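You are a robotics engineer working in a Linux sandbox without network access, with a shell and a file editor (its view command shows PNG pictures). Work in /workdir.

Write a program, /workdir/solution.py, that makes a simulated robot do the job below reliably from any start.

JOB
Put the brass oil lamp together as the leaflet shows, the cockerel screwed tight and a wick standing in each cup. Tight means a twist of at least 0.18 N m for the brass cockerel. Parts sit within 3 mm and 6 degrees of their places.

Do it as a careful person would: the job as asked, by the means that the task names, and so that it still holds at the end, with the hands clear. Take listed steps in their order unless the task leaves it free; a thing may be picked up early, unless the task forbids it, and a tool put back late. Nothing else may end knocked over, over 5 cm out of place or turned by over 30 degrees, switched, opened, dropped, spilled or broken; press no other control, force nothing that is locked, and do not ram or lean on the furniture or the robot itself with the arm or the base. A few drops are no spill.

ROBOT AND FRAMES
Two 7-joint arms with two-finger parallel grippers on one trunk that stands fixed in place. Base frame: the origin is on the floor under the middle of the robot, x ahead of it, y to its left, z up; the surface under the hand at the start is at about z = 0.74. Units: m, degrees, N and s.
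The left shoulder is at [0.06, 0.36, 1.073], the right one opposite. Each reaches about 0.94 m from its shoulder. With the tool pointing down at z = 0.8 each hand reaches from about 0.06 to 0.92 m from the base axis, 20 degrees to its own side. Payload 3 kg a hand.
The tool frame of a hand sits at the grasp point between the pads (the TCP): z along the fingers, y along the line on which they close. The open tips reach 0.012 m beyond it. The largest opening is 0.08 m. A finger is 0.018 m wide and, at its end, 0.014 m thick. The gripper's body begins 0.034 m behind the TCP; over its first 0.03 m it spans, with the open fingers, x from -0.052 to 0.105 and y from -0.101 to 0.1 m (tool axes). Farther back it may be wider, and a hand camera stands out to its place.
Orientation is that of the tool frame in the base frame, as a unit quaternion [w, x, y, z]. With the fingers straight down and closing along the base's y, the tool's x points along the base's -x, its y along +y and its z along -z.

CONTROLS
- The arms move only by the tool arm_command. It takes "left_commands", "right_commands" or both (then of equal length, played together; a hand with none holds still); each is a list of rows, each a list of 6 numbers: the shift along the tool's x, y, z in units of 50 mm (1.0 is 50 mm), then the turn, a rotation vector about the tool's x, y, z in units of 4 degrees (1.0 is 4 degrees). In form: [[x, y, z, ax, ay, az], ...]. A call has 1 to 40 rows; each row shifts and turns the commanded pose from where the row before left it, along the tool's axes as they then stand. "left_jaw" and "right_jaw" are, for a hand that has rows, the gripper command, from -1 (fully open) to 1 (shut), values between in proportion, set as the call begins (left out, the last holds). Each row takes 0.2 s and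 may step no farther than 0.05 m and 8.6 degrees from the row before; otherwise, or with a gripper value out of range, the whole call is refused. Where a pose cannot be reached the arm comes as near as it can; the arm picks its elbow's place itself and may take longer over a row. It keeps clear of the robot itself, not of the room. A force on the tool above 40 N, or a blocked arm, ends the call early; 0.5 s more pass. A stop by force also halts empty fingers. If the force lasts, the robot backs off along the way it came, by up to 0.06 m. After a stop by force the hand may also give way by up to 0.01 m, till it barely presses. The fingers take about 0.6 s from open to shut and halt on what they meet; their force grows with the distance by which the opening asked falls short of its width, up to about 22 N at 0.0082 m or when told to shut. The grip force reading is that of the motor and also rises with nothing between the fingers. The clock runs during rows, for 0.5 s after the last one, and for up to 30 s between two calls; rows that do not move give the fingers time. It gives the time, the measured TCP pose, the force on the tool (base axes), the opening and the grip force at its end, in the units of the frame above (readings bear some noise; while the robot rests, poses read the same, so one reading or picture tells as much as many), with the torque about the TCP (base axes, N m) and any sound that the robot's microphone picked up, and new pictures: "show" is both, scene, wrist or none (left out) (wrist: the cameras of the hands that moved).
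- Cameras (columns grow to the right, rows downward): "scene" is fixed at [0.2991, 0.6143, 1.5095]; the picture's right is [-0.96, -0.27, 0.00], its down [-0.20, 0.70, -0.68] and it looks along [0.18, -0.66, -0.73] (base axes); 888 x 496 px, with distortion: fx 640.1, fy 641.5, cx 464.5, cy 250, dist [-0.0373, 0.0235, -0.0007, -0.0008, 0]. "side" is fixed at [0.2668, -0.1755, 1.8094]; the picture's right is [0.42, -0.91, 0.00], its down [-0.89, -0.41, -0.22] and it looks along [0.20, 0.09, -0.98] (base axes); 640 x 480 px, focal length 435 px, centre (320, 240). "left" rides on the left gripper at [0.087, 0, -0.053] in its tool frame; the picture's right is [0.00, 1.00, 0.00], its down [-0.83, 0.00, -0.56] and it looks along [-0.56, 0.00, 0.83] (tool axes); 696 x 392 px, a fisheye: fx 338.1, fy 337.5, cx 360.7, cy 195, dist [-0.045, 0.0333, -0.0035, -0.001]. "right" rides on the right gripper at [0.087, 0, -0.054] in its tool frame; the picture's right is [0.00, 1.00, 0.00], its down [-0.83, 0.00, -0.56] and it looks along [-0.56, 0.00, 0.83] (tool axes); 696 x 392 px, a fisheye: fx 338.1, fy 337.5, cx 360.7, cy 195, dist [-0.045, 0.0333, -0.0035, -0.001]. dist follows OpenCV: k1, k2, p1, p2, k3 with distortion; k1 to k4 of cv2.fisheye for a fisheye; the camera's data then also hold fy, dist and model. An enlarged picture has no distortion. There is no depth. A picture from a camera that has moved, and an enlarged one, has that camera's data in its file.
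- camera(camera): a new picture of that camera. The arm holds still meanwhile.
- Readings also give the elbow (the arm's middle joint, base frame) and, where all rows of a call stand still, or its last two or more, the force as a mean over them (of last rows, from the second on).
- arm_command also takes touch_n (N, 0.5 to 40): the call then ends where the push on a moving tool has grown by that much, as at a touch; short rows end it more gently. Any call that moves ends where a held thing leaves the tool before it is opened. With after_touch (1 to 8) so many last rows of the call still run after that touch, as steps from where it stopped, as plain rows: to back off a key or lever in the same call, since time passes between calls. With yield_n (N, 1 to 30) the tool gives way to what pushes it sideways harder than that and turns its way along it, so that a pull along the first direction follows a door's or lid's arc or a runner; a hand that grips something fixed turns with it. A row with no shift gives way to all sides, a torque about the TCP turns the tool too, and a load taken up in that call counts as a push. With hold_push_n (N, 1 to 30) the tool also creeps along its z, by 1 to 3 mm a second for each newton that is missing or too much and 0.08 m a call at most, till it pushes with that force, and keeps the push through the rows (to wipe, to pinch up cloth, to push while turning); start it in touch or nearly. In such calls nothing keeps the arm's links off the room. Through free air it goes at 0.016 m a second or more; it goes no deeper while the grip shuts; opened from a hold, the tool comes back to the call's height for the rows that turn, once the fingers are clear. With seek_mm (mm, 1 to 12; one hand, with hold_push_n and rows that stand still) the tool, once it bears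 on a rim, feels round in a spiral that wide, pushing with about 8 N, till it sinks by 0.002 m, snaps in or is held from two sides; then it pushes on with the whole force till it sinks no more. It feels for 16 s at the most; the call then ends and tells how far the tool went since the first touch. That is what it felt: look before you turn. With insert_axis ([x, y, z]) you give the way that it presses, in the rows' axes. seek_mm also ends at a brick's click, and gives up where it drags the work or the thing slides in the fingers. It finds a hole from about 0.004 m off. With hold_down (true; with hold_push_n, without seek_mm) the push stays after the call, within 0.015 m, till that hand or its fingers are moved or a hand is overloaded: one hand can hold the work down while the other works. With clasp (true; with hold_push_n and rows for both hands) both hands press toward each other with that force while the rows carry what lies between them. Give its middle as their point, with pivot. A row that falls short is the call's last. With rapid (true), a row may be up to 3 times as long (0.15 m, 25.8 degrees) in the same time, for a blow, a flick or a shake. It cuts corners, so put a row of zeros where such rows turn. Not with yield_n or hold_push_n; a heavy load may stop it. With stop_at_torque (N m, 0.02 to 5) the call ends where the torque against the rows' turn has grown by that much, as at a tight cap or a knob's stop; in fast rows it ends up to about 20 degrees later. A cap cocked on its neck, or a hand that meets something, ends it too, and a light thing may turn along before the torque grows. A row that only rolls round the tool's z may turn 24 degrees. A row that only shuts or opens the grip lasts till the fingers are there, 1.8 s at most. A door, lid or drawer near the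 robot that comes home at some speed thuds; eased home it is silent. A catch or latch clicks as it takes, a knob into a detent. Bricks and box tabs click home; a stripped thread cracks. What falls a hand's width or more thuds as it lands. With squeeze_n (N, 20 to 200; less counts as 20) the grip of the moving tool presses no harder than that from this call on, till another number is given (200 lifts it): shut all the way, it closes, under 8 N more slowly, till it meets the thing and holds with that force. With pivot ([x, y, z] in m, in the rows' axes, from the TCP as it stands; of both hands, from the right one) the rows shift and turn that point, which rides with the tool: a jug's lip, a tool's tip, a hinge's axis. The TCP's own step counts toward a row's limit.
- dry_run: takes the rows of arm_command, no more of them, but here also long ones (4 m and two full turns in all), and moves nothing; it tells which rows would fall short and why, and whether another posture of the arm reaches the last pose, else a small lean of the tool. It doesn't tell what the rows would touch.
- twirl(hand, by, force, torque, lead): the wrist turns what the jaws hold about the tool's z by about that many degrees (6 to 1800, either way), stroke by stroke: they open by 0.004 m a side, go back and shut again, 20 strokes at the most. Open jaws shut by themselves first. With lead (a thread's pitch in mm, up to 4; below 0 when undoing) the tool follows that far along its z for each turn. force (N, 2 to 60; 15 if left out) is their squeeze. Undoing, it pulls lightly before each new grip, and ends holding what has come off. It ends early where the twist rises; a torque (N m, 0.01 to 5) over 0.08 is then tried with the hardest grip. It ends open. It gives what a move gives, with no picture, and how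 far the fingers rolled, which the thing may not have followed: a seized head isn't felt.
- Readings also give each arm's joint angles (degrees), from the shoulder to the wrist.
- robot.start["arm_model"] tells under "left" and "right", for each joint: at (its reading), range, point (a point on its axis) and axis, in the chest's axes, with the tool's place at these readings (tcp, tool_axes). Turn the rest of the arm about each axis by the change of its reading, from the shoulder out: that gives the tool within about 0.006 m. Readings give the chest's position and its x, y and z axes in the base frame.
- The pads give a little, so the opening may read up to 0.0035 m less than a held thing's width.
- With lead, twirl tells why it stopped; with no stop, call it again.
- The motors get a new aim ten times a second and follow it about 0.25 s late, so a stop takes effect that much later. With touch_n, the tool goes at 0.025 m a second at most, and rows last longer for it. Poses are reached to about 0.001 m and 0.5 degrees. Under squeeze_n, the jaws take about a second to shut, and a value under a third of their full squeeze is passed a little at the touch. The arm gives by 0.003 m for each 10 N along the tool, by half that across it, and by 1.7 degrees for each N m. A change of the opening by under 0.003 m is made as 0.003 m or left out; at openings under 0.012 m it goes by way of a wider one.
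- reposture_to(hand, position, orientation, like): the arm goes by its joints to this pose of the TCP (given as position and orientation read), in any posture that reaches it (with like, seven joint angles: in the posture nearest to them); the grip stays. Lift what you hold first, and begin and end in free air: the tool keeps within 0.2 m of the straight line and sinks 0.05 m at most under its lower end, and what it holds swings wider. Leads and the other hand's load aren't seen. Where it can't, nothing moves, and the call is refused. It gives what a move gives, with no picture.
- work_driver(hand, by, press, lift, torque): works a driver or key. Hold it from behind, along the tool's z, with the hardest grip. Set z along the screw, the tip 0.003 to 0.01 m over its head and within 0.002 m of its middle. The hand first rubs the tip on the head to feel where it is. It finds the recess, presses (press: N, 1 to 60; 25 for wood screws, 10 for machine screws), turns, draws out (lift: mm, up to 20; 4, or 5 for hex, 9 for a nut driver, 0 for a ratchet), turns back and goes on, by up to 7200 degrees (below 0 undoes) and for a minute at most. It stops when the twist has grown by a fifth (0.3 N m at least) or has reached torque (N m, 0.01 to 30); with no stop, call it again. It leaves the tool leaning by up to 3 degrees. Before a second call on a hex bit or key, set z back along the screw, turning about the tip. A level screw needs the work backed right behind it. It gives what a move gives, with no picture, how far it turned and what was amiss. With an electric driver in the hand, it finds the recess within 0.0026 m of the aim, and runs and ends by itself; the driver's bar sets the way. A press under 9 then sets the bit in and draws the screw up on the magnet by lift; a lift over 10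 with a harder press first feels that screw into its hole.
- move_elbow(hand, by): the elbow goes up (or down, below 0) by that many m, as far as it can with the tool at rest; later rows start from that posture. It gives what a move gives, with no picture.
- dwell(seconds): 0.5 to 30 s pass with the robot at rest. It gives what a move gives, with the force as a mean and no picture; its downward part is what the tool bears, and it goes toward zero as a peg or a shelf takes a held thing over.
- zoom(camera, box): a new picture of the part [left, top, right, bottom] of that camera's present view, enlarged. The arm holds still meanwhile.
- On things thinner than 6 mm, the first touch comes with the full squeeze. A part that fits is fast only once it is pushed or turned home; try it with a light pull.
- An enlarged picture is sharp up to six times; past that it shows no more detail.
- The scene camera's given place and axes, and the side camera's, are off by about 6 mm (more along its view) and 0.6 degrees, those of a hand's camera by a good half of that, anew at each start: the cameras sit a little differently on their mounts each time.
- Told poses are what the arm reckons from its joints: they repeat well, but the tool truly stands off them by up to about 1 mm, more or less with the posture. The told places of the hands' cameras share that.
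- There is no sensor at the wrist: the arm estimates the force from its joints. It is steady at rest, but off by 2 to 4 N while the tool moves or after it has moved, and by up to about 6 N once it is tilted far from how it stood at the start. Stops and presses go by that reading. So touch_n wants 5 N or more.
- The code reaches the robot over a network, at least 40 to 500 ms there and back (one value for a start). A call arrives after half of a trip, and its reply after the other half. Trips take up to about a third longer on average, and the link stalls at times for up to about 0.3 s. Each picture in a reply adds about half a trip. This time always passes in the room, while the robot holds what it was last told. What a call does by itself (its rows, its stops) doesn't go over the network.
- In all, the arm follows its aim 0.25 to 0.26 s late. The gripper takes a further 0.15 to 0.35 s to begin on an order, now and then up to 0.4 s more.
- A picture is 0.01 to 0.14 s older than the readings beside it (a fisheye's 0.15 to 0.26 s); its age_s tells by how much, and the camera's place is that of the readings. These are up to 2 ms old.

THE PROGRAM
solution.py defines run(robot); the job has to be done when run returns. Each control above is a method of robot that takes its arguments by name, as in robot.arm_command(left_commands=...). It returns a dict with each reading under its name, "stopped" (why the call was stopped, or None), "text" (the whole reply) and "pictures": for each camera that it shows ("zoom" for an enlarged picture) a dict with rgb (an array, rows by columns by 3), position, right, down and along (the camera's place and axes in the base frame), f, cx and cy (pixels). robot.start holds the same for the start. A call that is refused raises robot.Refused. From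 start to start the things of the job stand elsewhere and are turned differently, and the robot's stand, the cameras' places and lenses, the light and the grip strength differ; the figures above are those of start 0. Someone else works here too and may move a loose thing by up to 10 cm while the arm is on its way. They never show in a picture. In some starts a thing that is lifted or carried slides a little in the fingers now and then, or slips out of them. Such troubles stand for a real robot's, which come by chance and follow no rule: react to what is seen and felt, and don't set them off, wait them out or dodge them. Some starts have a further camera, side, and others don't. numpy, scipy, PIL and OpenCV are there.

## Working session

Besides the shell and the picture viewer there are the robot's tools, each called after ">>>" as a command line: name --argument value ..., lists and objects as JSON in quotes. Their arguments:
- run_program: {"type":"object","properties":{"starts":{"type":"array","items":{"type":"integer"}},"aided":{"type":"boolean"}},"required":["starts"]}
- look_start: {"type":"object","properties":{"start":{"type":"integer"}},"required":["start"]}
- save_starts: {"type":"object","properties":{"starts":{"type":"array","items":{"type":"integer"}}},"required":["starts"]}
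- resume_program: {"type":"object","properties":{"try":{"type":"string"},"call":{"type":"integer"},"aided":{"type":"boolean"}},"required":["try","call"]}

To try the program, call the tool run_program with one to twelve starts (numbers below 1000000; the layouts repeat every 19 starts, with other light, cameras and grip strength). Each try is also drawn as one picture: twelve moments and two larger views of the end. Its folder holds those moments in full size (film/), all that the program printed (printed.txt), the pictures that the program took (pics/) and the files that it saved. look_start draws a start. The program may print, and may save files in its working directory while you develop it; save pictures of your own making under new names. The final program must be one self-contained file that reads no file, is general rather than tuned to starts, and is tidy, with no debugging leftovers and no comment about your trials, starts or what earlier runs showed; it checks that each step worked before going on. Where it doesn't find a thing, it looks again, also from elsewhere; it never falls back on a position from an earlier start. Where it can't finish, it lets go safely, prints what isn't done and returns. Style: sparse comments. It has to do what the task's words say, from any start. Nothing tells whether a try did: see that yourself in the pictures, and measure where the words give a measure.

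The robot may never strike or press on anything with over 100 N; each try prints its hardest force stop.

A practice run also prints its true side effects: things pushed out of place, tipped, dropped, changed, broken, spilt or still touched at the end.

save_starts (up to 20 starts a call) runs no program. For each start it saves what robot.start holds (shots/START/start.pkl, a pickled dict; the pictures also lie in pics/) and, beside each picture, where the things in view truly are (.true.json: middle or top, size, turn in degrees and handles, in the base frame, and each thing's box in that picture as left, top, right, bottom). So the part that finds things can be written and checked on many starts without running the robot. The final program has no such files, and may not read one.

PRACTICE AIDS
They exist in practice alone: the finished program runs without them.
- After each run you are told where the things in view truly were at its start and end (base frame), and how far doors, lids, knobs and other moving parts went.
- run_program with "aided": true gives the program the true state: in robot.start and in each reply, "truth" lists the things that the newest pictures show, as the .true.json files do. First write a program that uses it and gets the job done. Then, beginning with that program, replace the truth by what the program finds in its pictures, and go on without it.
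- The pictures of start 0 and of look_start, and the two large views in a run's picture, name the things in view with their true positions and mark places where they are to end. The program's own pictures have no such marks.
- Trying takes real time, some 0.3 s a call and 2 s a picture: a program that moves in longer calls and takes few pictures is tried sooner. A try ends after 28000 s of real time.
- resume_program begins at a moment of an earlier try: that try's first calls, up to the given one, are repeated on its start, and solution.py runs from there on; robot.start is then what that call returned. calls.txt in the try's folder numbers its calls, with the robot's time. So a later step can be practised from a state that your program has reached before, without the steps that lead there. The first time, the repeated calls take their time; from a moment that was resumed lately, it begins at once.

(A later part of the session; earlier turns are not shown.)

>>> run_program --starts '[0,2]' --aided true

```text
start 0: the program ran to its end; ended at 803 s after 407 calls; force stops 0; side effects: none; picture: runs/010_start0/film.png
truly, at the start (base frame, m): lamp foot middle [0.524, -0.005, 0.831], turned 175.0 degrees; bulbous stem middle [0.392, 0.044, 0.768], turned 140.0 degrees; five-armed crown middle [0.599, 0.192, 0.751], turned 74.0 degrees; ribbed stem middle [0.366, -0.02, 0.761], turned 21.0 degrees; oil cup middle [0.659, -0.188, 0.751], turned 59.0 degrees; cotton wick middle [0.626, -0.089, 0.757], turned -165.0 degrees; oil cup middle [0.349, -0.237, 0.751], turned 101.0 degrees; cotton wick middle [0.427, -0.231, 0.757], turned 33.0 degrees; oil cup middle [0.358, -0.107, 0.751], turned 69.0 degrees; cotton wick middle [0.544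, -0.3, 0.757], turned 96.0 degrees; oil cup middle [0.574, -0.167, 0.751], turned 7.0 degrees; cotton wick middle [0.463, -0.113, 0.757], turned -157.0 degrees; oil cup middle [0.53, -0.242, 0.751], turned 3.0 degrees; cotton wick middle [0.588, -0.243, 0.757], turned 151.0 degrees; brass cockerel middle [0.305, 0.11, 0.774], turned -74.0 degrees; biscuit middle [0.459, -0.439, 0.756], turned -90.0 degrees
truly, at the end (base frame, m): lamp foot middle [0.524, -0.006, 0.831], turned 174.0 degrees; bulbous stem middle [0.524, -0.005, 0.818], turned 138.0 degrees; five-armed crown middle [0.518, -0.002, 0.857], turned 54.0 degrees; ribbed stem middle [0.524, -0.005, 0.889], turned -39.0 degrees; oil cup middle [0.589, -0.005, 0.856], turned -177.0 degrees; cotton wick middle [0.47, 0.034, 0.873], turned 131.0 degrees; oil cup middle [0.544, 0.057, 0.856], turned 84.0 degrees; cotton wick middle [0.471, -0.044, 0.873], turned -67.0 degrees; oil cup middle [0.47, 0.034, 0.856], turned 78.0 degrees; cotton wick middle [0.544, 0.056, 0.873], turned 48.0 degrees; oil cup middle [0.47, -0.045, 0.856], turned -2.0 degrees; cotton wick middle [0.59, -0.005, 0.873], turned -21.0 degrees; oil cup middle [0.544, -0.068, 0.856], turned -27.0 degrees; cotton wick middle [0.544, -0.068, 0.873], turned -132.0 degrees; brass cockerel middle [0.523, -0.005, 0.944], turned -55.0 degrees; oil cake middle [0.418, -0.511, 0.762], turned -90.0 degrees
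DONE 407 calls 802.4 s

start 2: the program ran to its end; ended at 721 s after 333 calls; force stops 0; side effects: lamp cup0 is still touched; picture: runs/010_start2/film.png
truly, at the start (base frame, m): lamp foot middle [0.678, 0.056, 0.831], turned -35.0 degrees; bulbous stem middle [0.493, 0.037, 0.768], turned 99.0 degrees; five-armed crown middle [0.716, 0.294, 0.751], turned -89.0 degrees; ribbed stem middle [0.396, 0.022, 0.761], turned 63.0 degrees; oil cup middle [0.411, 0.195, 0.751], turned -113.0 degrees; cotton wick middle [0.734, -0.204, 0.757], turned -163.0 degrees; oil cup middle [0.62, -0.261, 0.751], turned -56.0 degrees; cotton wick middle [0.772, -0.204, 0.757], turned -85.0 degrees; oil cup middle [0.391, -0.143, 0.751], turned 143.0 degrees; cotton wick middle [0.455, -0.215, 0.757], turned -146.0 degrees; oil cup middle [0.415, -0.066, 0.751], turned -135.0 degrees; cotton wick middle [0.639, -0.187, 0.757], turned 87.0 degrees; oil cup middle [0.592, -0.13, 0.751], turned -80.0 degrees; cotton wick middle [0.782, -0.279, 0.757], turned -103.0 degrees; brass cockerel middle [0.476, 0.115, 0.774], turned -145.0 degrees; biscuit middle [0.559, -0.389, 0.756], turned -90.0 degrees
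truly, at the end (base frame, m): lamp foot middle [0.677, 0.054, 0.831], turned -37.0 degrees; bulbous stem middle [0.677, 0.054, 0.818], turned 119.0 degrees; five-armed crown middle [0.682, 0.051, 0.857], turned -123.0 degrees; ribbed stem middle [0.677, 0.054, 0.889], turned 86.0 degrees; oil cup middle [0.647, -0.032, 0.952], turned -152.0 degrees; cotton wick middle [0.734, -0.204, 0.757], turned -163.0 degrees; oil cup middle [0.62, -0.261, 0.751], turned -56.0 degrees; cotton wick middle [0.772, -0.204, 0.757], turned -85.0 degrees; oil cup middle [0.612, 0.052, 0.856], turned -129.0 degrees; cotton wick middle [0.455, -0.215, 0.757], turned -146.0 degrees; oil cup middle [0.659, -0.01, 0.856], turned -117.0 degrees; cotton wick middle [0.639, -0.187, 0.757], turned 87.0 degrees; oil cup middle [0.654, 0.116, 0.856], turned -75.0 degrees; cotton wick middle [0.782, -0.279, 0.757], turned -103.0 degrees; brass cockerel middle [0.677, 0.055, 0.944], turned -46.0 degrees; leaflet middle [0.958, -0.03, 0.873], turned -95.0 degrees
Looking again: the fingers did not close on the bulbous stem.
Looking again: the cup is not in its place.
Looking again: the crown is not where it was seen.
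seen")
          ~~~~~~~^^^^^^^^^^^^^^^^^^^^^^^^^^^^^^^^^^^^^^^^^^^^^^
  File "solution.py", line 1643, in _init
    if len(_S['set']) > _MAX_SETBACKS: raise SystemError('too many setbacks')
                                       ^^^^^^^^^^^^^^^^^^^^^^^^^^^^^^^^^^^^^^
SystemError: too many setbacks

FAILED 333 calls 720.0 s
```

```bash
cd /workdir; cut -c1-200 runs/010_start0/log.txt
```

```text
[21 40s]    calibrate -> left (0.3 4.6 8.0) [0.09 0.31 0.25] err(-0.4 0.1 -0.0) tilt0 0.7s
[30 63s]    calibrate -> right (-1.2 0.3 -0.2) [-0.31 -0.38 -0.18] err(0.1 -0.6 -0.0) tilt0 0.7s
[30 63s]    find_loose -> True bul:0.80(0.392,0.043) cro:0.82(0.606,0.190) rib:0.87(0.366,-0.019) coc:0.77(0.306,0.111) cup:0.92(0.574,-0.168) cup:0.91(0.659,-0.189) cup:0.91(0.529,-0.243) cup:0.88(0.
[30 63s]    site_at -> [ 0.524 -0.006  0.74 ] 0 6.0s
[30 63s]    best_way -> 1.2 0.0s
[33 82s] take bulbous stem left ease 1.20 (0.392 0.043 0.798 y-90 t-0) -> place 1 (0.524 -0.006 0.891 y-90 t-0)
[35 87s]    fit bulbous stem s=0.96 d(0.3 0.8) turn 0.0 err(0.5 0.2 0.0) tilt0 0.1s
[38 92s]    grasp -> gap 0.0277 off(0.2 -0.1 0.2) grip 22.4 0.0s
[39 92s]    fit bulbous stem s=0.68 d(0.8 -0.7) turn 0.0 err(0.3 -0.5 0.0) tilt1 0.1s
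[39 92s]    fit_held -> s=0.78 slide(0.7 -0.1 -0.5) swing 0.1 err(0.2 0.2 0.5) tilt1 0.1s
[42 98s]    fit_held -> s=0.75 slide(-0.2 -0.7 0.3) swing 0.0 err(0.1 -0.2 -0.1) tilt1 0.2s
[43 98s]    fit lamp s=0.80 d(-0.2 1.2) turn 0.0 err(-0.2 0.6 -0.0) tilt0 0.1s
[45 105s]    lower -> off(-0.8 -0.5 0.9) F [0.4, -3.1, -2.1] gap 0.0277 0.0s
[48 108s]    fit bulbous stem s=0.86 d(0.1 0.5) turn 0.0 err(-0.1 1.1 -0.0) tilt0 0.1s
[48 108s]    examine -> 1 0.5 0.1s
[48 108s]    best_way -> 1.2 0.0s
[50 108s] take crown left ease 1.20 (0.606 0.190 0.763 y-54 t-0) -> place 2 (0.524 -0.004 0.891 y-72 t-0)
[52 115s]    fit crown s=0.72 d(-0.9 0.3) turn 1.7 err(-0.0 -0.2 0.0) tilt0 1.6s
[55 122s]    grasp -> gap 0.0278 off(0.2 0.0 0.6) grip 21.8 0.0s
[56 122s]    fit crown s=0.60 d(0.3 -0.0) turn 0.1 err(-0.8 -0.2 0.0) tilt0 0.1s
[56 122s]    fit_held -> s=0.72 slide(0.3 0.1 -0.5) swing 0.1 err(-0.9 0.1 0.5) tilt0 0.2s
[59 128s]    fit_held -> s=0.70 slide(0.5 0.2 -0.1) swing 0.1 err(-0.8 0.5 0.2) tilt0 0.2s
[60 128s]    fit lamp s=0.64 d(-0.3 0.0) turn 0.0 err(-0.5 0.6 -0.0) tilt0 0.1s
[62 134s]    lower -> off(-0.4 -0.2 0.2) F [0.0, 0.9, -2.1] gap 0.0278 0.0s
[65 137s]    fit crown s=0.70 d(-0.5 0.2) turn 0.5 err(-0.3 0.6 -0.0) tilt0 0.7s
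[65 137s]    examine -> 2 0.6 0.7s
[65 137s]    best_way -> 1.2 0.0s
[67 137s] take ribbed stem left ease 1.20 (0.366 -0.019 0.779 y-30 t-0) -> place 3 (0.523 -0.004 0.907 y-90 t-0)
[69 142s]    fit ribbed stem s=0.89 d(-0.3 -0.9) turn 0.0 err(-0.0 0.1 0.0) tilt0 0.1s
[72 148s]    grasp -> gap 0.0263 off(0.3 -0.1 0.0) grip 22.0 0.0s
[73 148s]    fit ribbed stem s=0.80 d(0.6 -0.2) turn 0.0 err(0.6 -0.1 0.0) tilt0 0.1s
[73 148s]    fit_held -> s=0.90 slide(0.6 0.0 -0.5) swing 0.1 err(0.1 0.2 0.5) tilt0 0.1s
[76 154s]    fit_held -> s=0.88 slide(0.2 0.2 -0.0) swing 0.2 err(0.5 -1.0 -0.5) tilt0 0.2s
[77 154s]    fit lamp s=0.71 d(0.4 -0.1) turn -0.0 err(-0.6 0.8 -0.0) tilt0 0.2s
[79 160s]    lower -> off(0.2 -0.6 0.0) F [0.6, 1.5, -1.7] gap 0.0263 0.0s
[82 163s]    fit ribbed stem s=0.83 d(-0.0 -0.1) turn 0.0 err(-0.6 0.7 -0.0) tilt0 0.1s
[82 163s]    examine -> 3 0.1 0.1s
[82 163s]    best_way -> 1.2 0.1s
[84 163s] take cockerel left ease 1.20 (0.306 0.111 0.790 y-80 t-0) -> place 4 (0.523 -0.004 0.960 y-15 t-0)
[86 168s]    fit cockerel s=0.78 d(-0.2 -0.9) turn 6.4 err(0.5 0.0 0.0) tilt0 2.0s
[89 175s]    grasp -> gap 0.0079 off(-0.1 -0.3 -0.8) grip 22.1 0.0s
[90 175s]    fit cockerel s=0.83 d(0.1 0.2) turn 0.2 err(-0.4 0.2 0.0) tilt0 0.1s
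[90 175s]    fit_held -> s=0.85 slide(-0.5 0.0 0.5) swing 0.3 err(-0.2 -0.3 -0.5) tilt0 0.1s
[93 181s]    fit_held -> s=0.86 slide(0.4 -0.6 -0.1) swing 0.2 err(-0.5 -0.3 0.3) tilt0 0.2s
[94 181s]    fit lamp s=0.64 d(-0.5 -0.3) turn -0.0 err(-1.1 0.4 -0.0) tilt0 0.2s
[96 186s]    arm left {'touch_n': 7} [0.5238, -0.0051, 0.9669] F [0.6, -1.8, -1.1] Mz 0.15 gap 0.0079 stopped in row 3 (left hand): the force on the tool changed by as much as was asked; the commanded
[96 186s]    lower -> off(-0.2 -0.5 0.2) F [0.6, -1.8, -1.1] gap 0.0079 0.0s
[97 191s]    arm left {'stop_at_torque': 0.32, 'hold_push_n': 5} [0.5227, -0.0048, 0.9659] F [7.2, -0.6, 3.2] Mz 0.03 gap 0.0079   
[101 208s]    arm left {'stop_at_torque': 0.32, 'hold_push_n': 5} [0.5256, -0.0056, 0.9622] F [5.6, -0.5, 4.4] Mz 0.06 gap 0.0079   
[105 225s]    arm left {'stop_at_torque': 0.32} [0.5255, -0.0054, 0.9626] F [5.8, 1.8, -1.5] Mz -0.19 gap 0.0079   
[109 240s]    arm left {'stop_at_torque': 0.32} [0.5249, -0.0058, 0.9647] F [2.3, 3.1, -1.5] Mz 0.09 gap 0.0079   
[113 256s]    arm left {'stop_at_torque': 0.32} [0.5242, -0.0055, 0.965] F [0.2, 0.8, 0.1] Mz -0.09 gap 0.0079   
[117 271s]    arm left {'stop_at_torque': 0.32} [0.5219, -0.0047, 0.9622] F [4.2, -2.5, -1.8] Mz -0.16 gap 0.0079   
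[121 287s]    arm left {'stop_at_torque': 0.32} [0.5256, -0.0057, 0.9647] F [0.8, 0.9, -1.3] Mz -0.17 gap 0.0079   
[125 303s]    arm left {'stop_at_torque': 0.32} [0.5224, -0.0051, 0.9629] F [6.3, -1.5, -2.3] Mz 0.06 gap 0.0079   
[129 319s]    arm left {'stop_at_torque': 0.32} [0.5245, -0.0055, 0.9631] F [-0.9, 0.8, -1.5] Mz -0.03 gap 0.0079   
[133 335s]    arm left {'stop_at_torque': 0.32} [0.5238, -0.0053, 0.963] F [3.3, -2.2, -1.7] Mz -0.12 gap 0.0079   
[137 352s]    arm left {'stop_at_torque': 0.32} [0.5236, -0.0054, 0.9603] F [-0.9, 0.6, -1.0] Mz -0.11 gap 0.0079   
[141 370s]    arm left {'stop_at_torque': 0.32} [0.5231, -0.0053, 0.9602] F [0.2, 1.0, 0.0] Mz -0.14 gap 0.0079   
[145 382s]    arm left {'stop_at_torque': 0.32} [0.5229, -0.0051, 0.9605] F [0.6, 2.4, -1.4] Mz -0.14 gap 0.0079 stopped in row 4 (left hand): the torque grew by the amount asked; the commanded pose i
[150 389s]    tighten -> False gap 0.0084 Mz 0.34 0.0s
[151 390s]    arm left {'stop_at_torque': 0.32} [0.5229, -0.0051, 0.9605] F [1.0, 1.0, -1.1] Mz 0.51 gap 0.0136 stopped in row 4 (left hand): the torque grew by the amount asked; the commanded pose is
[151 390s]    tighten -> True gap 0.0136 Mz 0.51 0.0s
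[154 394s]    fit cockerel s=0.74 d(0.1 -0.1) turn -55.8 err(0.1 0.4 -0.0) tilt0 1.8s
[154 394s]    examine -> 4 0.1 1.8s
[154 394s]    best_way -> 1.11 0.8s
[156 394s] take cup left ease 1.11 (0.349 -0.236 0.762 y-90 t-18) -> place 6 (0.543 0.058 0.867 y-108 t-18)
[158 401s]    fit cup s=0.87 d(0.2 0.4) turn 0.0 err(0.6 1.2 -0.0) tilt0 0.1s
[161 406s]    grasp -> gap 0.0427 off(0.5 0.1 -0.3) grip 22.0 0.0s
[162 406s]    fit cup s=0.76 d(0.9 -0.2) turn 0.0 err(0.5 1.0 -0.0) tilt0 0.1s
[162 406s]    fit_held -> s=0.76 slide(0.0 0.0 0.1) swing 0.2 err(0.5 1.0 -0.1) tilt0 0.1s
[165 413s]    fit_held -> s=0.80 slide(-0.0 0.4 -0.8) swing 0.2 err(0.3 0.8 0.3) tilt0 0.2s
[166 413s]    fit crown s=0.68 d(0.5 0.2) turn 0.0 err(0.1 0.4 -0.0) tilt0 0.1s
[168 417s]    lower -> off(0.2 -0.3 0.2) F [2.6, 0.6, 1.6] gap 0.0426 0.0s
[171 420s]    fit cup s=0.84 d(0.6 0.3) turn -0.0 err(0.5 0.6 -0.0) tilt0 0.1s
[171 420s]    examine -> 6 0.7 0.1s
[171 420s]    best_way -> 1.11 0.6s
[174 426s] take cup right ease 1.11 (0.574 -0.168 0.762 y45 t-18) -> place 8 (0.470 -0.044 0.867 y36 t-18)
[176 431s]    fit cup s=0.90 d(-0.7 -0.7) turn 0.0 err(-0.4 -1.7 0.0) tilt0 0.1s
[179 436s]    grasp -> gap 0.043 off(0.5 0.0 0.9) grip 22.1 0.0s
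[180 436s]    fit cup s=0.84 d(0.6 0.1) turn 0.0 err(-0.8 -0.7 0.0) tilt0 0.1s
[180 436s]    fit_held -> s=0.84 slide(0.4 -0.1 -0.4) swing 0.1 err(-1.1 -1.1 0.2) tilt0 0.1s
[183 442s]    fit_held -> s=0.82 slide(-0.4 -0.7 -0.2) swing 0.2 err(-0.4 -0.7 -0.3) tilt0 0.2s
[184 442s]    fit crown s=0.67 d(-0.8 -1.1) turn 0.0 err(-1.1 -0.9 -0.0) tilt0 0.1s
[186 447s]    lower -> off(0.4 -0.6 0.2) F [-0.2, 0.3, -0.3] gap 0.043 0.0s
[189 451s]    fit cup s=0.99 d(-0.9 -1.1) turn 0.0 err(-0.0 -0.9 -0.0) tilt0 0.1s
[189 451s]    examine -> 8 1.4 0.1s
[189 451s]    best_way -> 1.11 0.4s
[191 451s] take cup right ease 1.11 (0.659 -0.189 0.762 y60 t-18) -> place 5 (0.589 -0.004 0.867 y-180 t-18)
[193 457s]    fit cup s=0.96 d(-0.1 0.2) turn 0.0 err(0.2 -0.8 0.0) tilt0 0.1s
[196 462s]    grasp -> gap 0.0435 off(0.7 0.7 -0.5) grip 22.4 0.0s
[197 462s]    fit cup s=0.60 d(1.0 1.5) turn 0.0 err(0.2 0.7 0.0) tilt0 0.1s
[197 462s]    fit_held -> s=0.86 slide(2.0 -0.3 -1.5) swing 0.2 err(-0.7 -1.4 0.9) tilt0 0.1s
[200 470s]    fit_held -> s=0.81 slide(-0.4 0.9 0.3) swing 0.3 err(-1.6 -1.3 0.0) tilt1 0.2s
[201 470s]    fit crown s=0.66 d(0.2 -1.3) turn 0.0 err(-0.1 -1.0 -0.0) tilt0 0.1s
[203 475s]    arm right {'touch_n': 7} [0.59, -0.0043, 0.8707] F [0.9, 0.8, 1.0] Mz 0.18 gap 0.0435 stopped in row 3 (right hand): the force on the tool changed by as much as was asked; the commanded 
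[204 486s]    arm right {'hold_push_n': 8, 'seek_mm': 4, 'insert_axis': [0.31029632455041745, -0.001751977983142969, 0.9506382706075158]} [0.5905, -0.0055, 0.8641] F [0.2, 1.1, 0.5] Mz 0.01 gap 0.0435
[204 486s]    lower -> off(-0.1 -1.3 -3.1) F [0.2, 1.1, 0.5] gap 0.0435 0.0s
[207 489s]    fit cup s=0.93 d(1.1 -2.3) turn 0.0 err(1.0 -1.3 -0.0) tilt0 0.1s
[207 489s]    examine -> 5 2.6 0.1s
[207 489s]    best_way -> 1.11 0.3s
[210 496s] take cup left ease 1.11 (0.358 -0.107 0.762 y-45 t-18) -> place 7 (0.469 0.034 0.867 y-36 t-18)
[212 502s]    fit cup s=0.89 d(-0.2 0.5) turn 0.0 err(-0.6 0.6 -0.0) tilt0 0.1s
[215 508s]    grasp -> gap 0.0431 off(-0.1 0.1 0.6) grip 21.7 0.0s
[216 508s]    fit cup s=0.74 d(0.8 -1.1) turn 0.0 err(0.2 -0.4 -0.0) tilt0 0.1s
[216 508s]    fit_held -> s=0.84 slide(1.0 0.1 -0.8) swing 0.1 err(-0.5 0.4 0.4) tilt0 0.1s
[219 514s]    fit_held -> s=0.76 slide(0.4 -0.5 -0.6) swing 0.3 err(0.2 -0.5 -0.4) tilt0 0.2s
[220 514s]    fit crown s=0.66 d(0.2 0.0) turn 0.0 err(-0.1 1.3 -0.0) tilt0 0.1s
[222 518s]    lower -> off(0.1 -0.1 -0.3) F [1.3, -1.0, 1.2] gap 0.0431 0.0s
[225 521s]    fit cup s=0.93 d(-0.2 0.3) turn -0.0 err(-0.9 0.0 -0.0) tilt0 0.1s
[225 521s]    examine -> 7 0.3 0.1s
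[225 521s]    best_way -> 1.11 0.1s
[228 526s] take cup right ease 1.11 (0.529 -0.243 0.762 y-225 t-18) -> place 9 (0.544 -0.067 0.867 y-252 t-18)
[230 532s]    fit cup s=0.83 d(1.0 -0.9) turn 0.0 err(0.5 -1.6 0.0) tilt0 0.1s
[233 538s]    grasp -> gap 0.0425 off(0.0 -0.2 0.1) grip 21.8 0.0s
[234 538s]    fit cup s=0.62 d(-2.6 1.2) turn 0.0 err(-1.1 -0.4 0.0) tilt0 0.0s
[234 538s]    fit_held -> s=0.81 slide(1.7 -0.0 -1.4) swing 0.1 err(0.4 -1.9 0.8) tilt0 0.1s
[237 543s]    fit_held -> s=0.78 slide(2.1 -0.3 6.1) swing 2.0 err(-0.5 0.5 0.5) tilt2 0.2s
[238 543s]    fit crown s=0.72 d(-0.3 -2.0) turn 0.0 err(-0.6 -0.8 -0.0) tilt0 0.1s
[240 548s]    lower -> off(0.1 0.9 0.2) F [-1.3, 2.2, 1.0] gap 0.0421 0.0s
[243 551s]    fit cup s=0.95 d(-0.0 -2.3) turn -0.0 err(-0.2 -1.5 -0.0) tilt0 0.1s
[243 551s]    examine -> 9 2.3 0.1s
[243 551s]    best_way -> 0.7 0.7s
[245 551s] take wick right ease 0.70 (0.462 -0.114 0.773 y45 t-24) -> place 10 (0.589 -0.004 0.889 y-180 t-24)
[247 557s]    fit wick s=1.00 d(0.3 1.4) turn 0.0 err(-0.8 0.2 0.0) tilt0 0.1s
[250 562s]    grasp -> gap 0.0048 off(-0.6 0.1 -0.1) grip 22.2 0.0s
[251 562s]    fit wick s=0.67 d(0.1 0.4) turn 0.0 err(0.2 -0.3 0.0) tilt1 0.1s
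[251 562s]    fit_held -> s=0.82 slide(1.7 -0.0 -2.0) swing 1.6 err(-1.4 -2.1 1.1) tilt1 0.1s
[254 571s]    fit_held -> s=0.83 slide(-0.6 0.3 0.0) swing 0.6 err(-0.3 -0.6 -0.1) tilt1 0.1s
[255 571s]    fit cup s=0.92 d(0.9 -2.1) turn 0.0 err(0.8 -1.1 -0.0) tilt0 0.1s
[257 575s]    lower -> off(-0.1 0.1 0.3) F [-0.5, 1.9, 1.9] gap 0.0048 0.0s
[260 578s]    fit wick s=0.95 d(1.5 -2.1) turn 0.0 err(0.4 -1.2 -0.0) tilt0 0.1s
[260 578s]    fit cup s=0.89 d(1.2 -2.3) turn 0.0 err(1.2 -1.3 -0.0) tilt0 0.0s
[260 578s]    examine -> 10 0.3 0.1s
[260 578s]    best_way -> 0.7 0.5s
[262 578s] take wick right ease 0.70 (0.426 -0.232 0.773 y-225 t-24) -> place 13 (0.470 -0.044 0.889 y36 t-24)
[264 584s]    fit wick s=0.97 d(1.0 -0.6) turn 0.0 err(0.2 -1.2 0.0) tilt0 0.1s
[267 589s]    grasp -> gap 0.0047 off(0.4 -0.1 -0.1) grip 22.2 0.0s
[268 589s]    fit wick s=0.74 d(0.5 -0.6) turn 0.0 err(0.6 -1.8 0.0) tilt1 0.0s
[268 589s]    fit_held -> s=0.81 slide(1.1 -0.0 -1.1) swing 1.7 err(1.7 -2.8 0.5) tilt1 0.1s
[271 596s]    fit_held -> s=0.91 slide(-0.3 -0.5 -0.5) swing 0.5 err(-2.0 -0.9 0.5) tilt0 0.1s
[272 596s]    fit cup s=0.91 d(-0.5 -0.6) turn 0.0 err(-0.7 0.6 -0.0) tilt0 0.1s
[274 600s]    lower -> off(0.3 -0.1 0.2) F [0.3, -0.1, 2.0] gap 0.0047 0.0s
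[277 603s]    fit wick s=0.99 d(0.8 -0.0) turn 0.0 err(-0.3 0.2 -0.0) tilt0 0.0s
[277 603s]    fit cup s=0.97 d(-0.6 -0.9) turn 0.0 err(-0.7 0.3 -0.0) tilt0 0.0s
[277 603s]    examine -> 13 1.7 0.1s
[277 603s]    best_way -> 0.7 0.4s
[279 603s] take wick right ease 0.70 (0.589 -0.244 0.773 y30 t-24) -> place 14 (0.544 -0.067 0.889 y-252 t-24)
[281 609s]    fit wick s=0.96 d(-1.1 1.5) turn 0.0 err(-0.4 0.1 0.0) tilt0 0.1s
[284 614s]    grasp -> gap 0.0045 off(-0.6 -0.4 0.4) grip 21.8 0.0s
[285 614s]    fit wick s=0.66 d(-0.3 -0.7) turn 0.0 err(-0.6 -0.6 0.0) tilt1 0.0s
[285 614s]    fit_held -> s=0.80 slide(1.4 -0.0 -1.6) swing 1.3 err(-2.3 -1.6 0.9) tilt1 0.1s
[288 620s]    fit_held -> s=0.82 slide(0.8 1.1 -0.2) swing 0.2 err(-0.1 -1.6 -0.3) tilt1 0.1s
[289 620s]    fit cup s=0.86 d(0.0 -2.9) turn -0.0 err(-0.1 -2.1 -0.0) tilt0 0.1s
[291 625s]    lower -> off(0.1 0.1 0.1) F [0.1, 0.1, 1.9] gap 0.0045 0.0s
[294 628s]    fit wick s=0.98 d(-0.0 -1.8) turn -0.0 err(-0.2 -1.0 -0.0) tilt0 0.1s
[294 628s]    fit cup s=0.87 d(0.1 -2.9) turn -0.0 err(-0.1 -2.0 -0.0) tilt0 0.0s
[294 628s]    examine -> 14 1.0 0.1s
[294 628s]    best_way -> 0.66 0.3s
[297 634s] take wick left ease 0.66 (0.544 -0.303 0.773 y-60 t-18) -> place 11 (0.543 0.058 0.889 y-108 t-18)
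[299 640s]    fit wick s=0.97 d(0.0 3.2) turn 0.0 err(-0.4 0.6 0.0) tilt0 0.1s
[302 646s]    grasp -> gap 0.0047 off(-0.3 -0.2 -0.4) grip 22.4 0.0s
[303 646s]    fit wick s=0.90 d(-0.8 0.4) turn 0.0 err(-1.2 1.0 0.0) tilt0 0.0s
[303 646s]    fit_held -> s=0.88 slide(0.2 -0.0 -0.0) swing 0.9 err(-1.3 1.2 -0.0) tilt0 0.1s
[306 652s]    fit_held -> s=0.77 slide(0.8 0.5 -0.3) swing 0.2 err(1.2 1.3 1.1) tilt0 0.1s
[307 652s]    fit cup s=0.92 d(1.5 -0.8) turn -0.0 err(0.3 0.6 -0.0) tilt0 0.1s
[309 656s]    lower -> off(-0.1 -0.5 0.2) F [1.3, 0.9, 0.2] gap 0.0047 0.0s
[312 659s]    fit wick s=0.96 d(1.3 -2.5) turn -0.0 err(0.1 -0.2 -0.0) tilt0 0.1s
[312 659s]    fit cup s=0.88 d(1.4 -0.7) turn -0.0 err(0.2 0.6 -0.0) tilt0 0.0s
[312 659s]    examine -> 11 1.8 0.1s
[312 659s]    best_way -> 0.55 0.2s
[315 665s] take wick right ease 0.55 (0.627 -0.090 0.773 y-225 t-18) -> place 12 (0.469 0.034 0.889 y-36 t-18)
[317 671s]    fit wick s=0.99 d(-0.3 -0.3) turn 0.0 err(0.4 -1.4 0.0) tilt0 0.1s
[320 676s]    grasp -> gap 0.0047 off(-0.8 0.3 0.7) grip 22.1 0.0s
[321 676s]    fit wick s=0.72 d(-0.6 -1.4) turn 0.0 err(0.8 -2.8 0.0) tilt1 0.1s
[321 676s]    fit_held -> s=0.73 slide(-0.6 0.0 0.2) swing 1.4 err(0.4 -2.3 -0.0) tilt1 0.1s
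[324 686s]    fit_held -> s=0.82 slide(0.9 -1.2 -0.9) swing 0.0 err(-2.6 1.4 0.2) tilt1 0.1s
[325 686s]    fit cup s=0.95 d(0.3 0.7) turn -0.0 err(-0.5 0.4 -0.0) tilt0 0.1s
[327 690s]    lower -> off(0.5 -0.4 0.0) F [0.5, -0.2, 2.9] gap 0.0047 0.0s
[330 693s]    fit wick s=0.97 d(3.1 -1.2) turn -0.0 err(-0.7 -0.4 -0.0) tilt0 0.1s
[330 693s]    fit cup s=0.92 d(0.3 0.4) turn -0.0 err(-0.5 0.2 -0.0) tilt0 0.0s
[330 693s]    examine -> 12 3.2 0.1s
[330 693s]    best_way -> 0.6 0.1s
[333 698s] take wick left ease 0.60 (0.472 0.033 0.889 y-81 t-24) -> place 12 (0.469 0.034 0.889 y-36 t-24)
[335 702s]    fit wick s=0.97 d(0.5 0.5) turn -0.0 err(-0.2 0.0 -0.0) tilt0 0.0s
[338 708s]    grasp -> gap 0.0048 off(0.5 0.1 -0.6) grip 22.3 0.0s
[339 708s]    fit wick s=0.52 d(1.3 -2.2) turn -0.0 err(0.2 -2.1 -0.0) tilt1 0.0s
[339 708s]    fit_held -> s=0.59 slide(-2.1 -0.2 0.5) swing 0.4 err(0.4 -4.3 0.4) tilt1 0.1s
[342 713s]    fit_held -> s=0.84 slide(5.4 -0.3 -2.9) swing 2.4 err(-4.1 2.3 0.1) tilt1 0.1s
[343 713s]    fit cup s=0.87 d(-0.1 0.6) turn -0.0 err(-0.9 0.4 -0.0) tilt0 0.0s
[345 717s]    lower -> off(0.0 -0.6 -0.3) F [1.2, 0.8, -0.2] gap 0.0048 0.0s
[348 720s]    fit wick s=1.00 d(3.6 -2.5) turn -0.0 err(-0.2 0.2 -0.0) tilt0 0.0s
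[348 720s]    fit cup s=0.91 d(0.5 0.7) turn -0.0 err(-0.3 0.4 -0.0) tilt0 0.0s
[348 720s]    examine -> 12 4.5 0.1s
[348 720s]    best_way -> 0.6 0.1s
[350 720s] take wick left ease 0.60 (0.473 0.031 0.889 y24 t-24) -> place 12 (0.469 0.034 0.889 y-36 t-24)
[352 725s]    fit wick s=0.93 d(-0.5 -0.6) turn -0.0 err(-0.7 -0.4 -0.0) tilt0 0.0s
[355 730s]    grasp -> gap 0.0048 off(0.1 0.7 -0.1) grip 21.7 0.0s
[356 730s]    fit wick s=0.60 d(1.4 0.4) turn -0.0 err(0.7 0.0 -0.0) tilt1 0.0s
[356 730s]    fit_held -> s=0.54 slide(-2.1 0.3 0.6) swing 0.0 err(2.6 1.1 0.3) tilt1 0.1s
[359 736s]    fit_held -> s=0.91 slide(4.4 0.6 -2.7) swing 1.5 err(-3.6 2.3 0.3) tilt1 0.1s
[360 736s]    fit cup s=0.96 d(0.4 0.8) turn -0.0 err(-0.3 0.6 -0.0) tilt0 0.1s
[362 740s]    lower -> off(0.8 0.3 1.2) F [1.0, 1.0, 0.4] gap 0.0048 0.0s
[365 743s]    fit wick s=0.93 d(4.4 -1.0) turn -0.0 err(-0.3 -0.3 -0.0) tilt0 0.1s
[365 743s]    fit cup s=0.88 d(0.2 0.4) turn -0.0 err(-0.6 0.2 -0.0) tilt0 0.0s
[365 743s]    examine -> 12 4.5 0.1s
[365 743s]    best_way -> 0.6 0.1s
[367 743s] take wick left ease 0.60 (0.474 0.033 0.889 y-81 t-24) -> place 12 (0.469 0.034 0.889 y-36 t-24)
[369 747s]    fit wick s=0.97 d(0.5 0.3) turn -0.0 err(0.2 0.1 -0.0) tilt0 0.1s
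[372 752s]    grasp -> gap 0.0048 off(0.4 0.4 -0.2) grip 21.8 0.0s
[373 752s]    fit wick s=0.50 d(0.8 -1.3) turn -0.0 err(-0.0 -1.2 -0.0) tilt1 0.0s
[373 752s]    fit_held -> s=0.60 slide(-3.0 0.4 0.9) swing 1.6 err(0.9 -4.2 0.4) tilt1 0.1s
[376 758s]    fit_held -> s=0.79 slide(5.1 -1.1 -3.1) swing 3.2 err(-5.6 2.8 0.1) tilt1 0.1s
[377 758s]    fit cup s=0.91 d(0.4 0.7) turn -0.0 err(-0.4 0.5 -0.0) tilt0 0.1s
[379 762s]    lower -> off(0.3 -0.1 -0.1) F [0.2, 1.2, 1.3] gap 0.0047 0.0s
[382 765s]    fit wick s=0.93 d(5.5 -1.8) turn -0.0 err(-0.3 -0.1 -0.0) tilt0 0.1s
[382 765s]    fit cup s=0.92 d(0.5 0.1) turn -0.0 err(-0.3 -0.1 -0.0) tilt0 0.0s
[382 765s]    examine -> 12 5.3 0.1s
[382 765s]    best_way -> 0.6 0.1s
[384 765s] take wick left ease 0.60 (0.475 0.032 0.889 y-81 t-24) -> place 12 (0.469 0.034 0.889 y-36 t-24)
[386 770s]    fit wick s=0.93 d(0.1 0.7) turn -0.0 err(-0.2 0.6 -0.0) tilt0 0.1s
[389 775s]    grasp -> gap 0.0047 off(-0.3 -0.2 -0.3) grip 21.9 0.0s
[390 775s]    fit wick s=0.59 d(0.3 -2.0) turn -0.0 err(0.1 -1.4 -0.0) tilt1 0.0s
[390 775s]    fit_held -> s=0.69 slide(1.6 0.2 -1.6) swing 1.8 err(-0.1 0.7 0.8) tilt1 0.1s
[393 780s]    fit_held -> s=0.88 slide(1.4 -0.6 -0.9) swing 0.4 err(-0.9 0.1 -0.6) tilt1 0.1s
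[394 780s]    fit cup s=0.88 d(-0.0 0.7) turn -0.0 err(-0.8 0.4 -0.0) tilt0 0.1s
[396 785s]    lower -> off(0.4 -0.4 -0.4) F [-0.6, 1.1, -0.2] gap 0.0047 0.0s
[399 788s]    fit wick s=0.93 d(0.6 0.7) turn -0.0 err(-0.2 0.5 -0.0) tilt0 0.1s
[399 788s]    fit cup s=0.91 d(0.3 0.6) turn -0.0 err(-0.5 0.4 -0.0) tilt0 0.0s
[399 788s]    examine -> 12 0.3 0.1s
[402 796s]    fit wick s=0.95 d(0.4 -1.7) turn -0.0 err(0.2 -0.9 -0.0) tilt0 0.1s
[402 796s]    fit cup s=0.97 d(0.5 -2.7) turn -0.0 err(0.3 -1.8 -0.0) tilt0 0.0s
[402 796s]    examine -> 14 0.9 0.1s
[403 796s]    fit wick s=0.92 d(0.8 -0.8) turn 0.0 err(-0.3 -0.6 -0.0) tilt0 0.1s
[403 796s]    fit cup s=0.95 d(-0.4 -1.6) turn 0.0 err(-0.5 -0.4 -0.0) tilt0 0.0s
[403 796s]    examine -> 13 1.4 0.1s
[404 796s]    fit wick s=0.94 d(1.0 0.1) turn -0.0 err(0.2 -0.1 -0.0) tilt0 0.1s
[404 796s]    fit cup s=0.97 d(0.8 -0.0) turn -0.0 err(0.1 -0.3 -0.0) tilt0 0.0s
[404 796s]    examine -> 12 0.3 0.1s
[405 796s]    fit wick s=0.64 d(2.2 -1.8) turn -0.0 err(1.0 0.6 -0.0) tilt0 0.1s
[405 796s]    fit cup s=0.94 d(1.3 -1.6) turn -0.0 err(0.1 -0.2 -0.0) tilt0 0.0s
[405 796s]    examine -> 11 0.9 0.1s
[406 796s]    fit wick s=0.84 d(1.3 -2.1) turn 0.0 err(0.2 -1.1 -0.0) tilt0 0.1s
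[406 796s]    fit cup s=0.97 d(0.9 -2.2) turn 0.0 err(0.8 -1.3 -0.0) tilt0 0.0s
[406 796s]    examine -> 10 0.4 0.1s
[406 796s]    work -> True 39.4s
```

View /workdir/runs/010_start0/film.png

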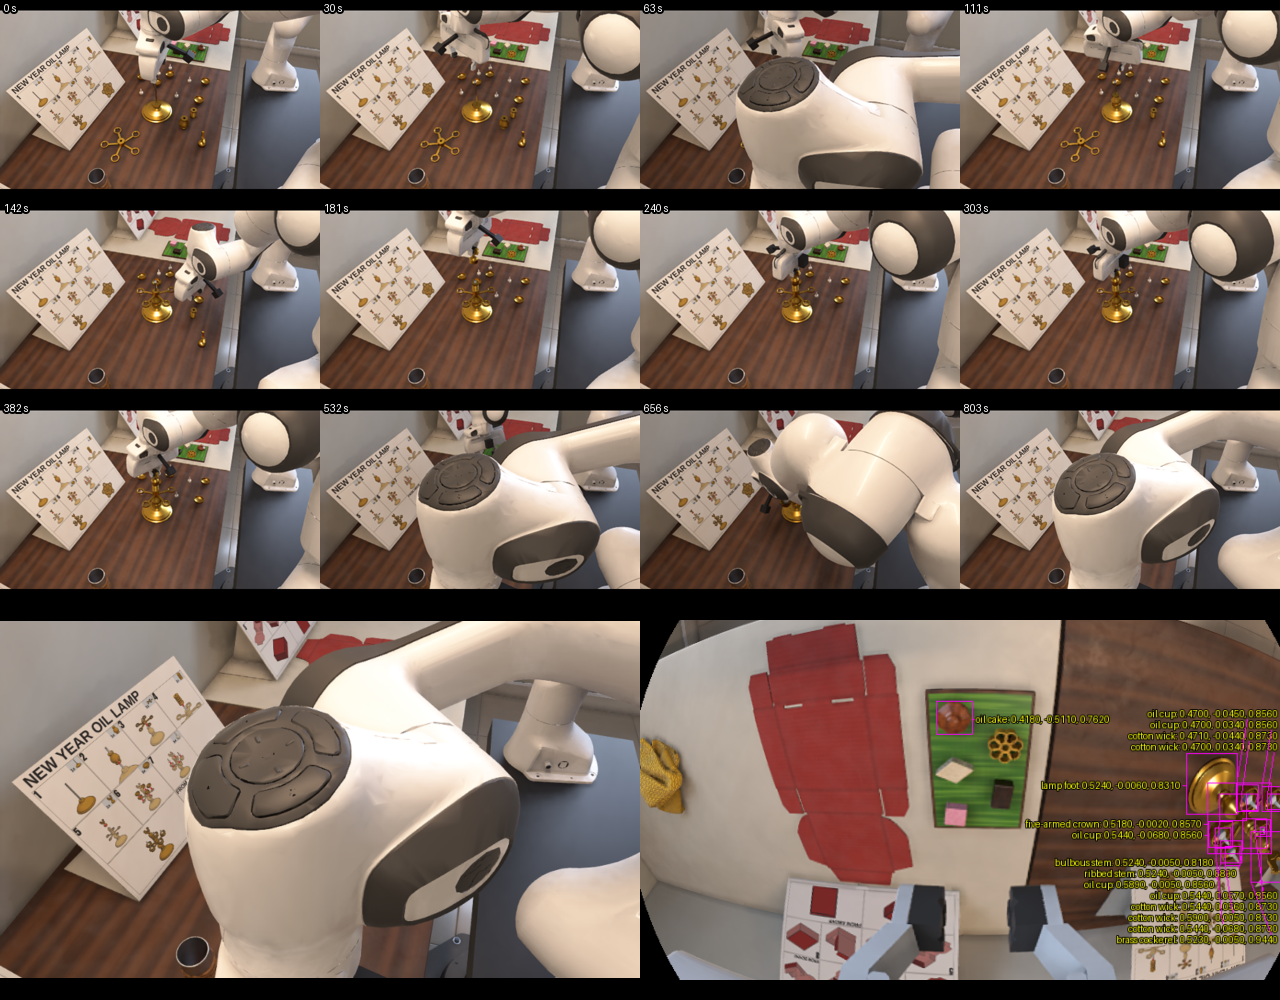

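```bash
cd /workdir; grep -n -B5 -A3 SETBACK runs/010_start2/log.txt | cut -c1-190; grep -E "calibrate|TRUTH|tighten" runs/010_start2/log.txt | cut -c1-150
```

```text
3-[30 61s]    find_loose -> True bul:0.93(0.492,0.036) cro:0.90(0.710,0.293) rib:0.86(0.396,0.020) coc:0.77(0.475,0.115) cup:0.92(0.619,-0.263) cup:0.90(0.592,-0.131) cup:0.84(0.390,-0.145) 
4-[30 61s]    site_at -> [0.678 0.055 0.74 ] 36 2.6s
5-[30 61s]    best_way -> 1.2 0.0s
6-[33 76s] take bulbous stem left ease 1.20 (0.492 0.036 0.798 y-75 t-0) -> place 1 (0.678 0.055 0.891 y-69 t-0)
7-[35 82s]    fit bulbous stem s=0.89 d(1.2 1.1) turn 0.0 err(0.4 -0.0 0.0) tilt0 0.1s
8:[38 88s] SETBACK the fingers did not close on the bulbous stem
9-[42 95s]    TRUTH new bulbous stem [0.572, 0.003, 0.768] tilt 0 [0.74, 0.796]
10-[55 115s]    fit lamp s=0.86 d(0.5 2.1) turn 0.0 err(-0.2 -0.5 0.0) tilt0 0.1s
11-[55 115s]    find_loose -> True bul:0.91(0.572,0.002) cro:0.80(0.710,0.293) rib:0.86(0.395,0.021) coc:0.79(0.475,0.114) cup:0.90(0.592,-0.132) cup:0.90(0.620,-0.263) cup:0.89(0.414,-0.067
--
105-[232 542s]    arm right {'touch_n': 7} [0.66, -0.0101, 0.87] F [-1.7, 0.9, -2.4] Mz -0.06 gap 0.0421 stopped in row 3 (right hand): the force on the tool changed by as much as was asked;
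106-[233 548s]    arm right {'hold_push_n': 8, 'seek_mm': 4, 'insert_axis': [0.30790752834616775, 9.799539421642689e-05, 0.9514162834346785]} [0.6589, -0.011, 0.8698] F [-2.6, -0.1, 1.1] Mz 
107-[234 550s]    lower -> off(-0.3 -0.3 2.4) F [-4.0, -0.3, 4.8] gap 0.0421 0.0s
108-[237 553s]    fit cup s=0.91 d(-4.1 -1.8) turn -0.0 err(-0.2 -1.1 0.0) tilt0 0.1s
109-[237 553s]    examine -> 8 4.5 0.1s
110:[237 553s] SETBACK the cup is not in its place
111-[254 580s]    fit lamp s=0.64 d(9.6 3.9) turn -2.9 err(0.7 -0.1 -0.0) tilt0 1.3s
112-[254 580s]    find_loose -> False cup:0.91(0.619,-0.263) cup:0.88(0.410,0.193) wic:0.89(0.638,-0.189) wic:0.88(0.454,-0.218) wic:0.84(0.735,-0.207) wic:0.81(0.782,-0.281) wic:0.80(0.772,
113-[269 605s]    fit lamp s=0.63 d(2.3 -0.2) turn -0.0 err(0.5 0.1 0.0) tilt0 1.2s
--
118-[277 626s]    grasp -> gap 0.0431 off(0.2 -0.2 -0.3) grip 25.0 0.0s
119-[278 626s]    fit cup s=0.69 d(-0.1 1.6) turn 0.0 err(0.1 0.2 -0.0) tilt0 0.1s
120-[278 626s]    fit_held -> s=0.91 slide(1.5 -0.0 -1.2) swing 0.1 err(0.1 -1.7 0.5) tilt0 0.1s
121-[281 632s]    fit_held -> s=0.88 slide(-0.3 -0.1 0.2) swing 0.0 err(0.6 1.1 0.5) tilt0 0.2s
122-[282 632s]    fit crown s=0.33 d(-1.0 -1.5) turn -0.0 err(0.0 -1.9 0.0) tilt0 0.1s
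123:[282 632s] SETBACK the crown is not where it was seen
124-[285 638s]    TRUTH new oil cup [0.412, -0.468, 1.091] tilt 34 [1.065, 1.116]
125-[288 642s]    TRUTH new oil cup [0.367, -0.205, 1.092] tilt 39 [1.065, 1.118]
126-[291 646s]    TRUTH new oil cup [0.587, -0.205, 1.092] tilt 38 [1.066, 1.118]
--
143-[328 714s]    grasp -> gap 0.0434 off(-0.3 0.4 -0.1) grip 25.0 0.0s
144-[329 714s]    fit cup s=0.85 d(-0.1 0.6) turn 0.0 err(-0.4 -0.9 0.0) tilt0 0.0s
145-[329 714s]    fit_held -> s=0.86 slide(0.7 0.0 -0.5) swing 0.0 err(-0.7 -1.7 0.3) tilt0 0.1s
146-[332 720s]    fit_held -> s=0.81 slide(-0.3 0.3 0.2) swing 0.1 err(0.1 -0.3 0.7) tilt0 0.1s
147-[333 720s]    fit crown s=0.32 d(-0.8 -0.6) turn -0.0 err(0.6 -1.0 -0.0) tilt0 0.1s
148:[333 720s] SETBACK the crown is not where it was seen
149-[333 720s] Traceback (most recent call last):
150-  File "solution.py", line 1649, in run
151-    _run(_Proxy(robot))
--
175-           ~~~~~~~~~~~^^^^^^^^^^^^^^^^^^
176-  File "solution.py", line 1145, in socket
177-    raise Setback(f"the {under.kind} is not where it was seen")
178-          ~~~~~~~^^^^^^^^^^^^^^^^^^^^^^^^^^^^^^^^^^^^^^^^^^^^^^
179-  File "solution.py", line 1643, in _init
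180:    if len(_S['set']) > _MAX_SETBACKS: raise SystemError('too many setbacks')
181-                                       ^^^^^^^^^^^^^^^^^^^^^^^^^^^^^^^^^^^^^^
182-SystemError: too many setbacks
183-
[21 38s]    calibrate -> left (-1.8 -2.0 2.8) [ 0.06 -0.29 -0.17] err(0.1 -0.7 0.0) tilt0 0.8s
[30 61s]    calibrate -> right (-1.5 -2.2 -3.4) [ 0.05 -0.2  -0.1 ] err(-0.2 -0.6 0.0) tilt0 0.7s
[42 95s]    TRUTH new bulbous stem [0.572, 0.003, 0.768] tilt 0 [0.74, 0.796]
[174 434s]    tighten -> False gap 0.0079 Mz 0.36 0.0s
[179 440s]    tighten -> True gap 0.0113 Mz 0.67 0.0s
[285 638s]    TRUTH new oil cup [0.412, -0.468, 1.091] tilt 34 [1.065, 1.116]
[288 642s]    TRUTH new oil cup [0.367, -0.205, 1.092] tilt 39 [1.065, 1.118]
[291 646s]    TRUTH new oil cup [0.587, -0.205, 1.092] tilt 38 [1.066, 1.118]
[294 650s]    TRUTH new oil cup [0.694, -0.468, 1.09] tilt 34 [1.066, 1.115]
[298 658s]    TRUTH new oil cup [0.356, -0.479, 1.09] tilt 24 [1.069, 1.111]
[300 664s]    TRUTH new oil cup [0.395, -0.482, 1.091] tilt 34 [1.066, 1.115]
[303 668s]    TRUTH new oil cup [0.352, -0.218, 1.089] tilt 39 [1.063, 1.115]
[306 671s]    TRUTH new oil cup [0.573, -0.217, 1.091] tilt 39 [1.065, 1.117]
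[309 676s]    TRUTH new oil cup [0.676, -0.484, 1.09] tilt 34 [1.065, 1.114]
[325 708s]    TRUTH new oil cup [0.449, -0.001, 0.751] tilt 0 [0.74, 0.762]
```

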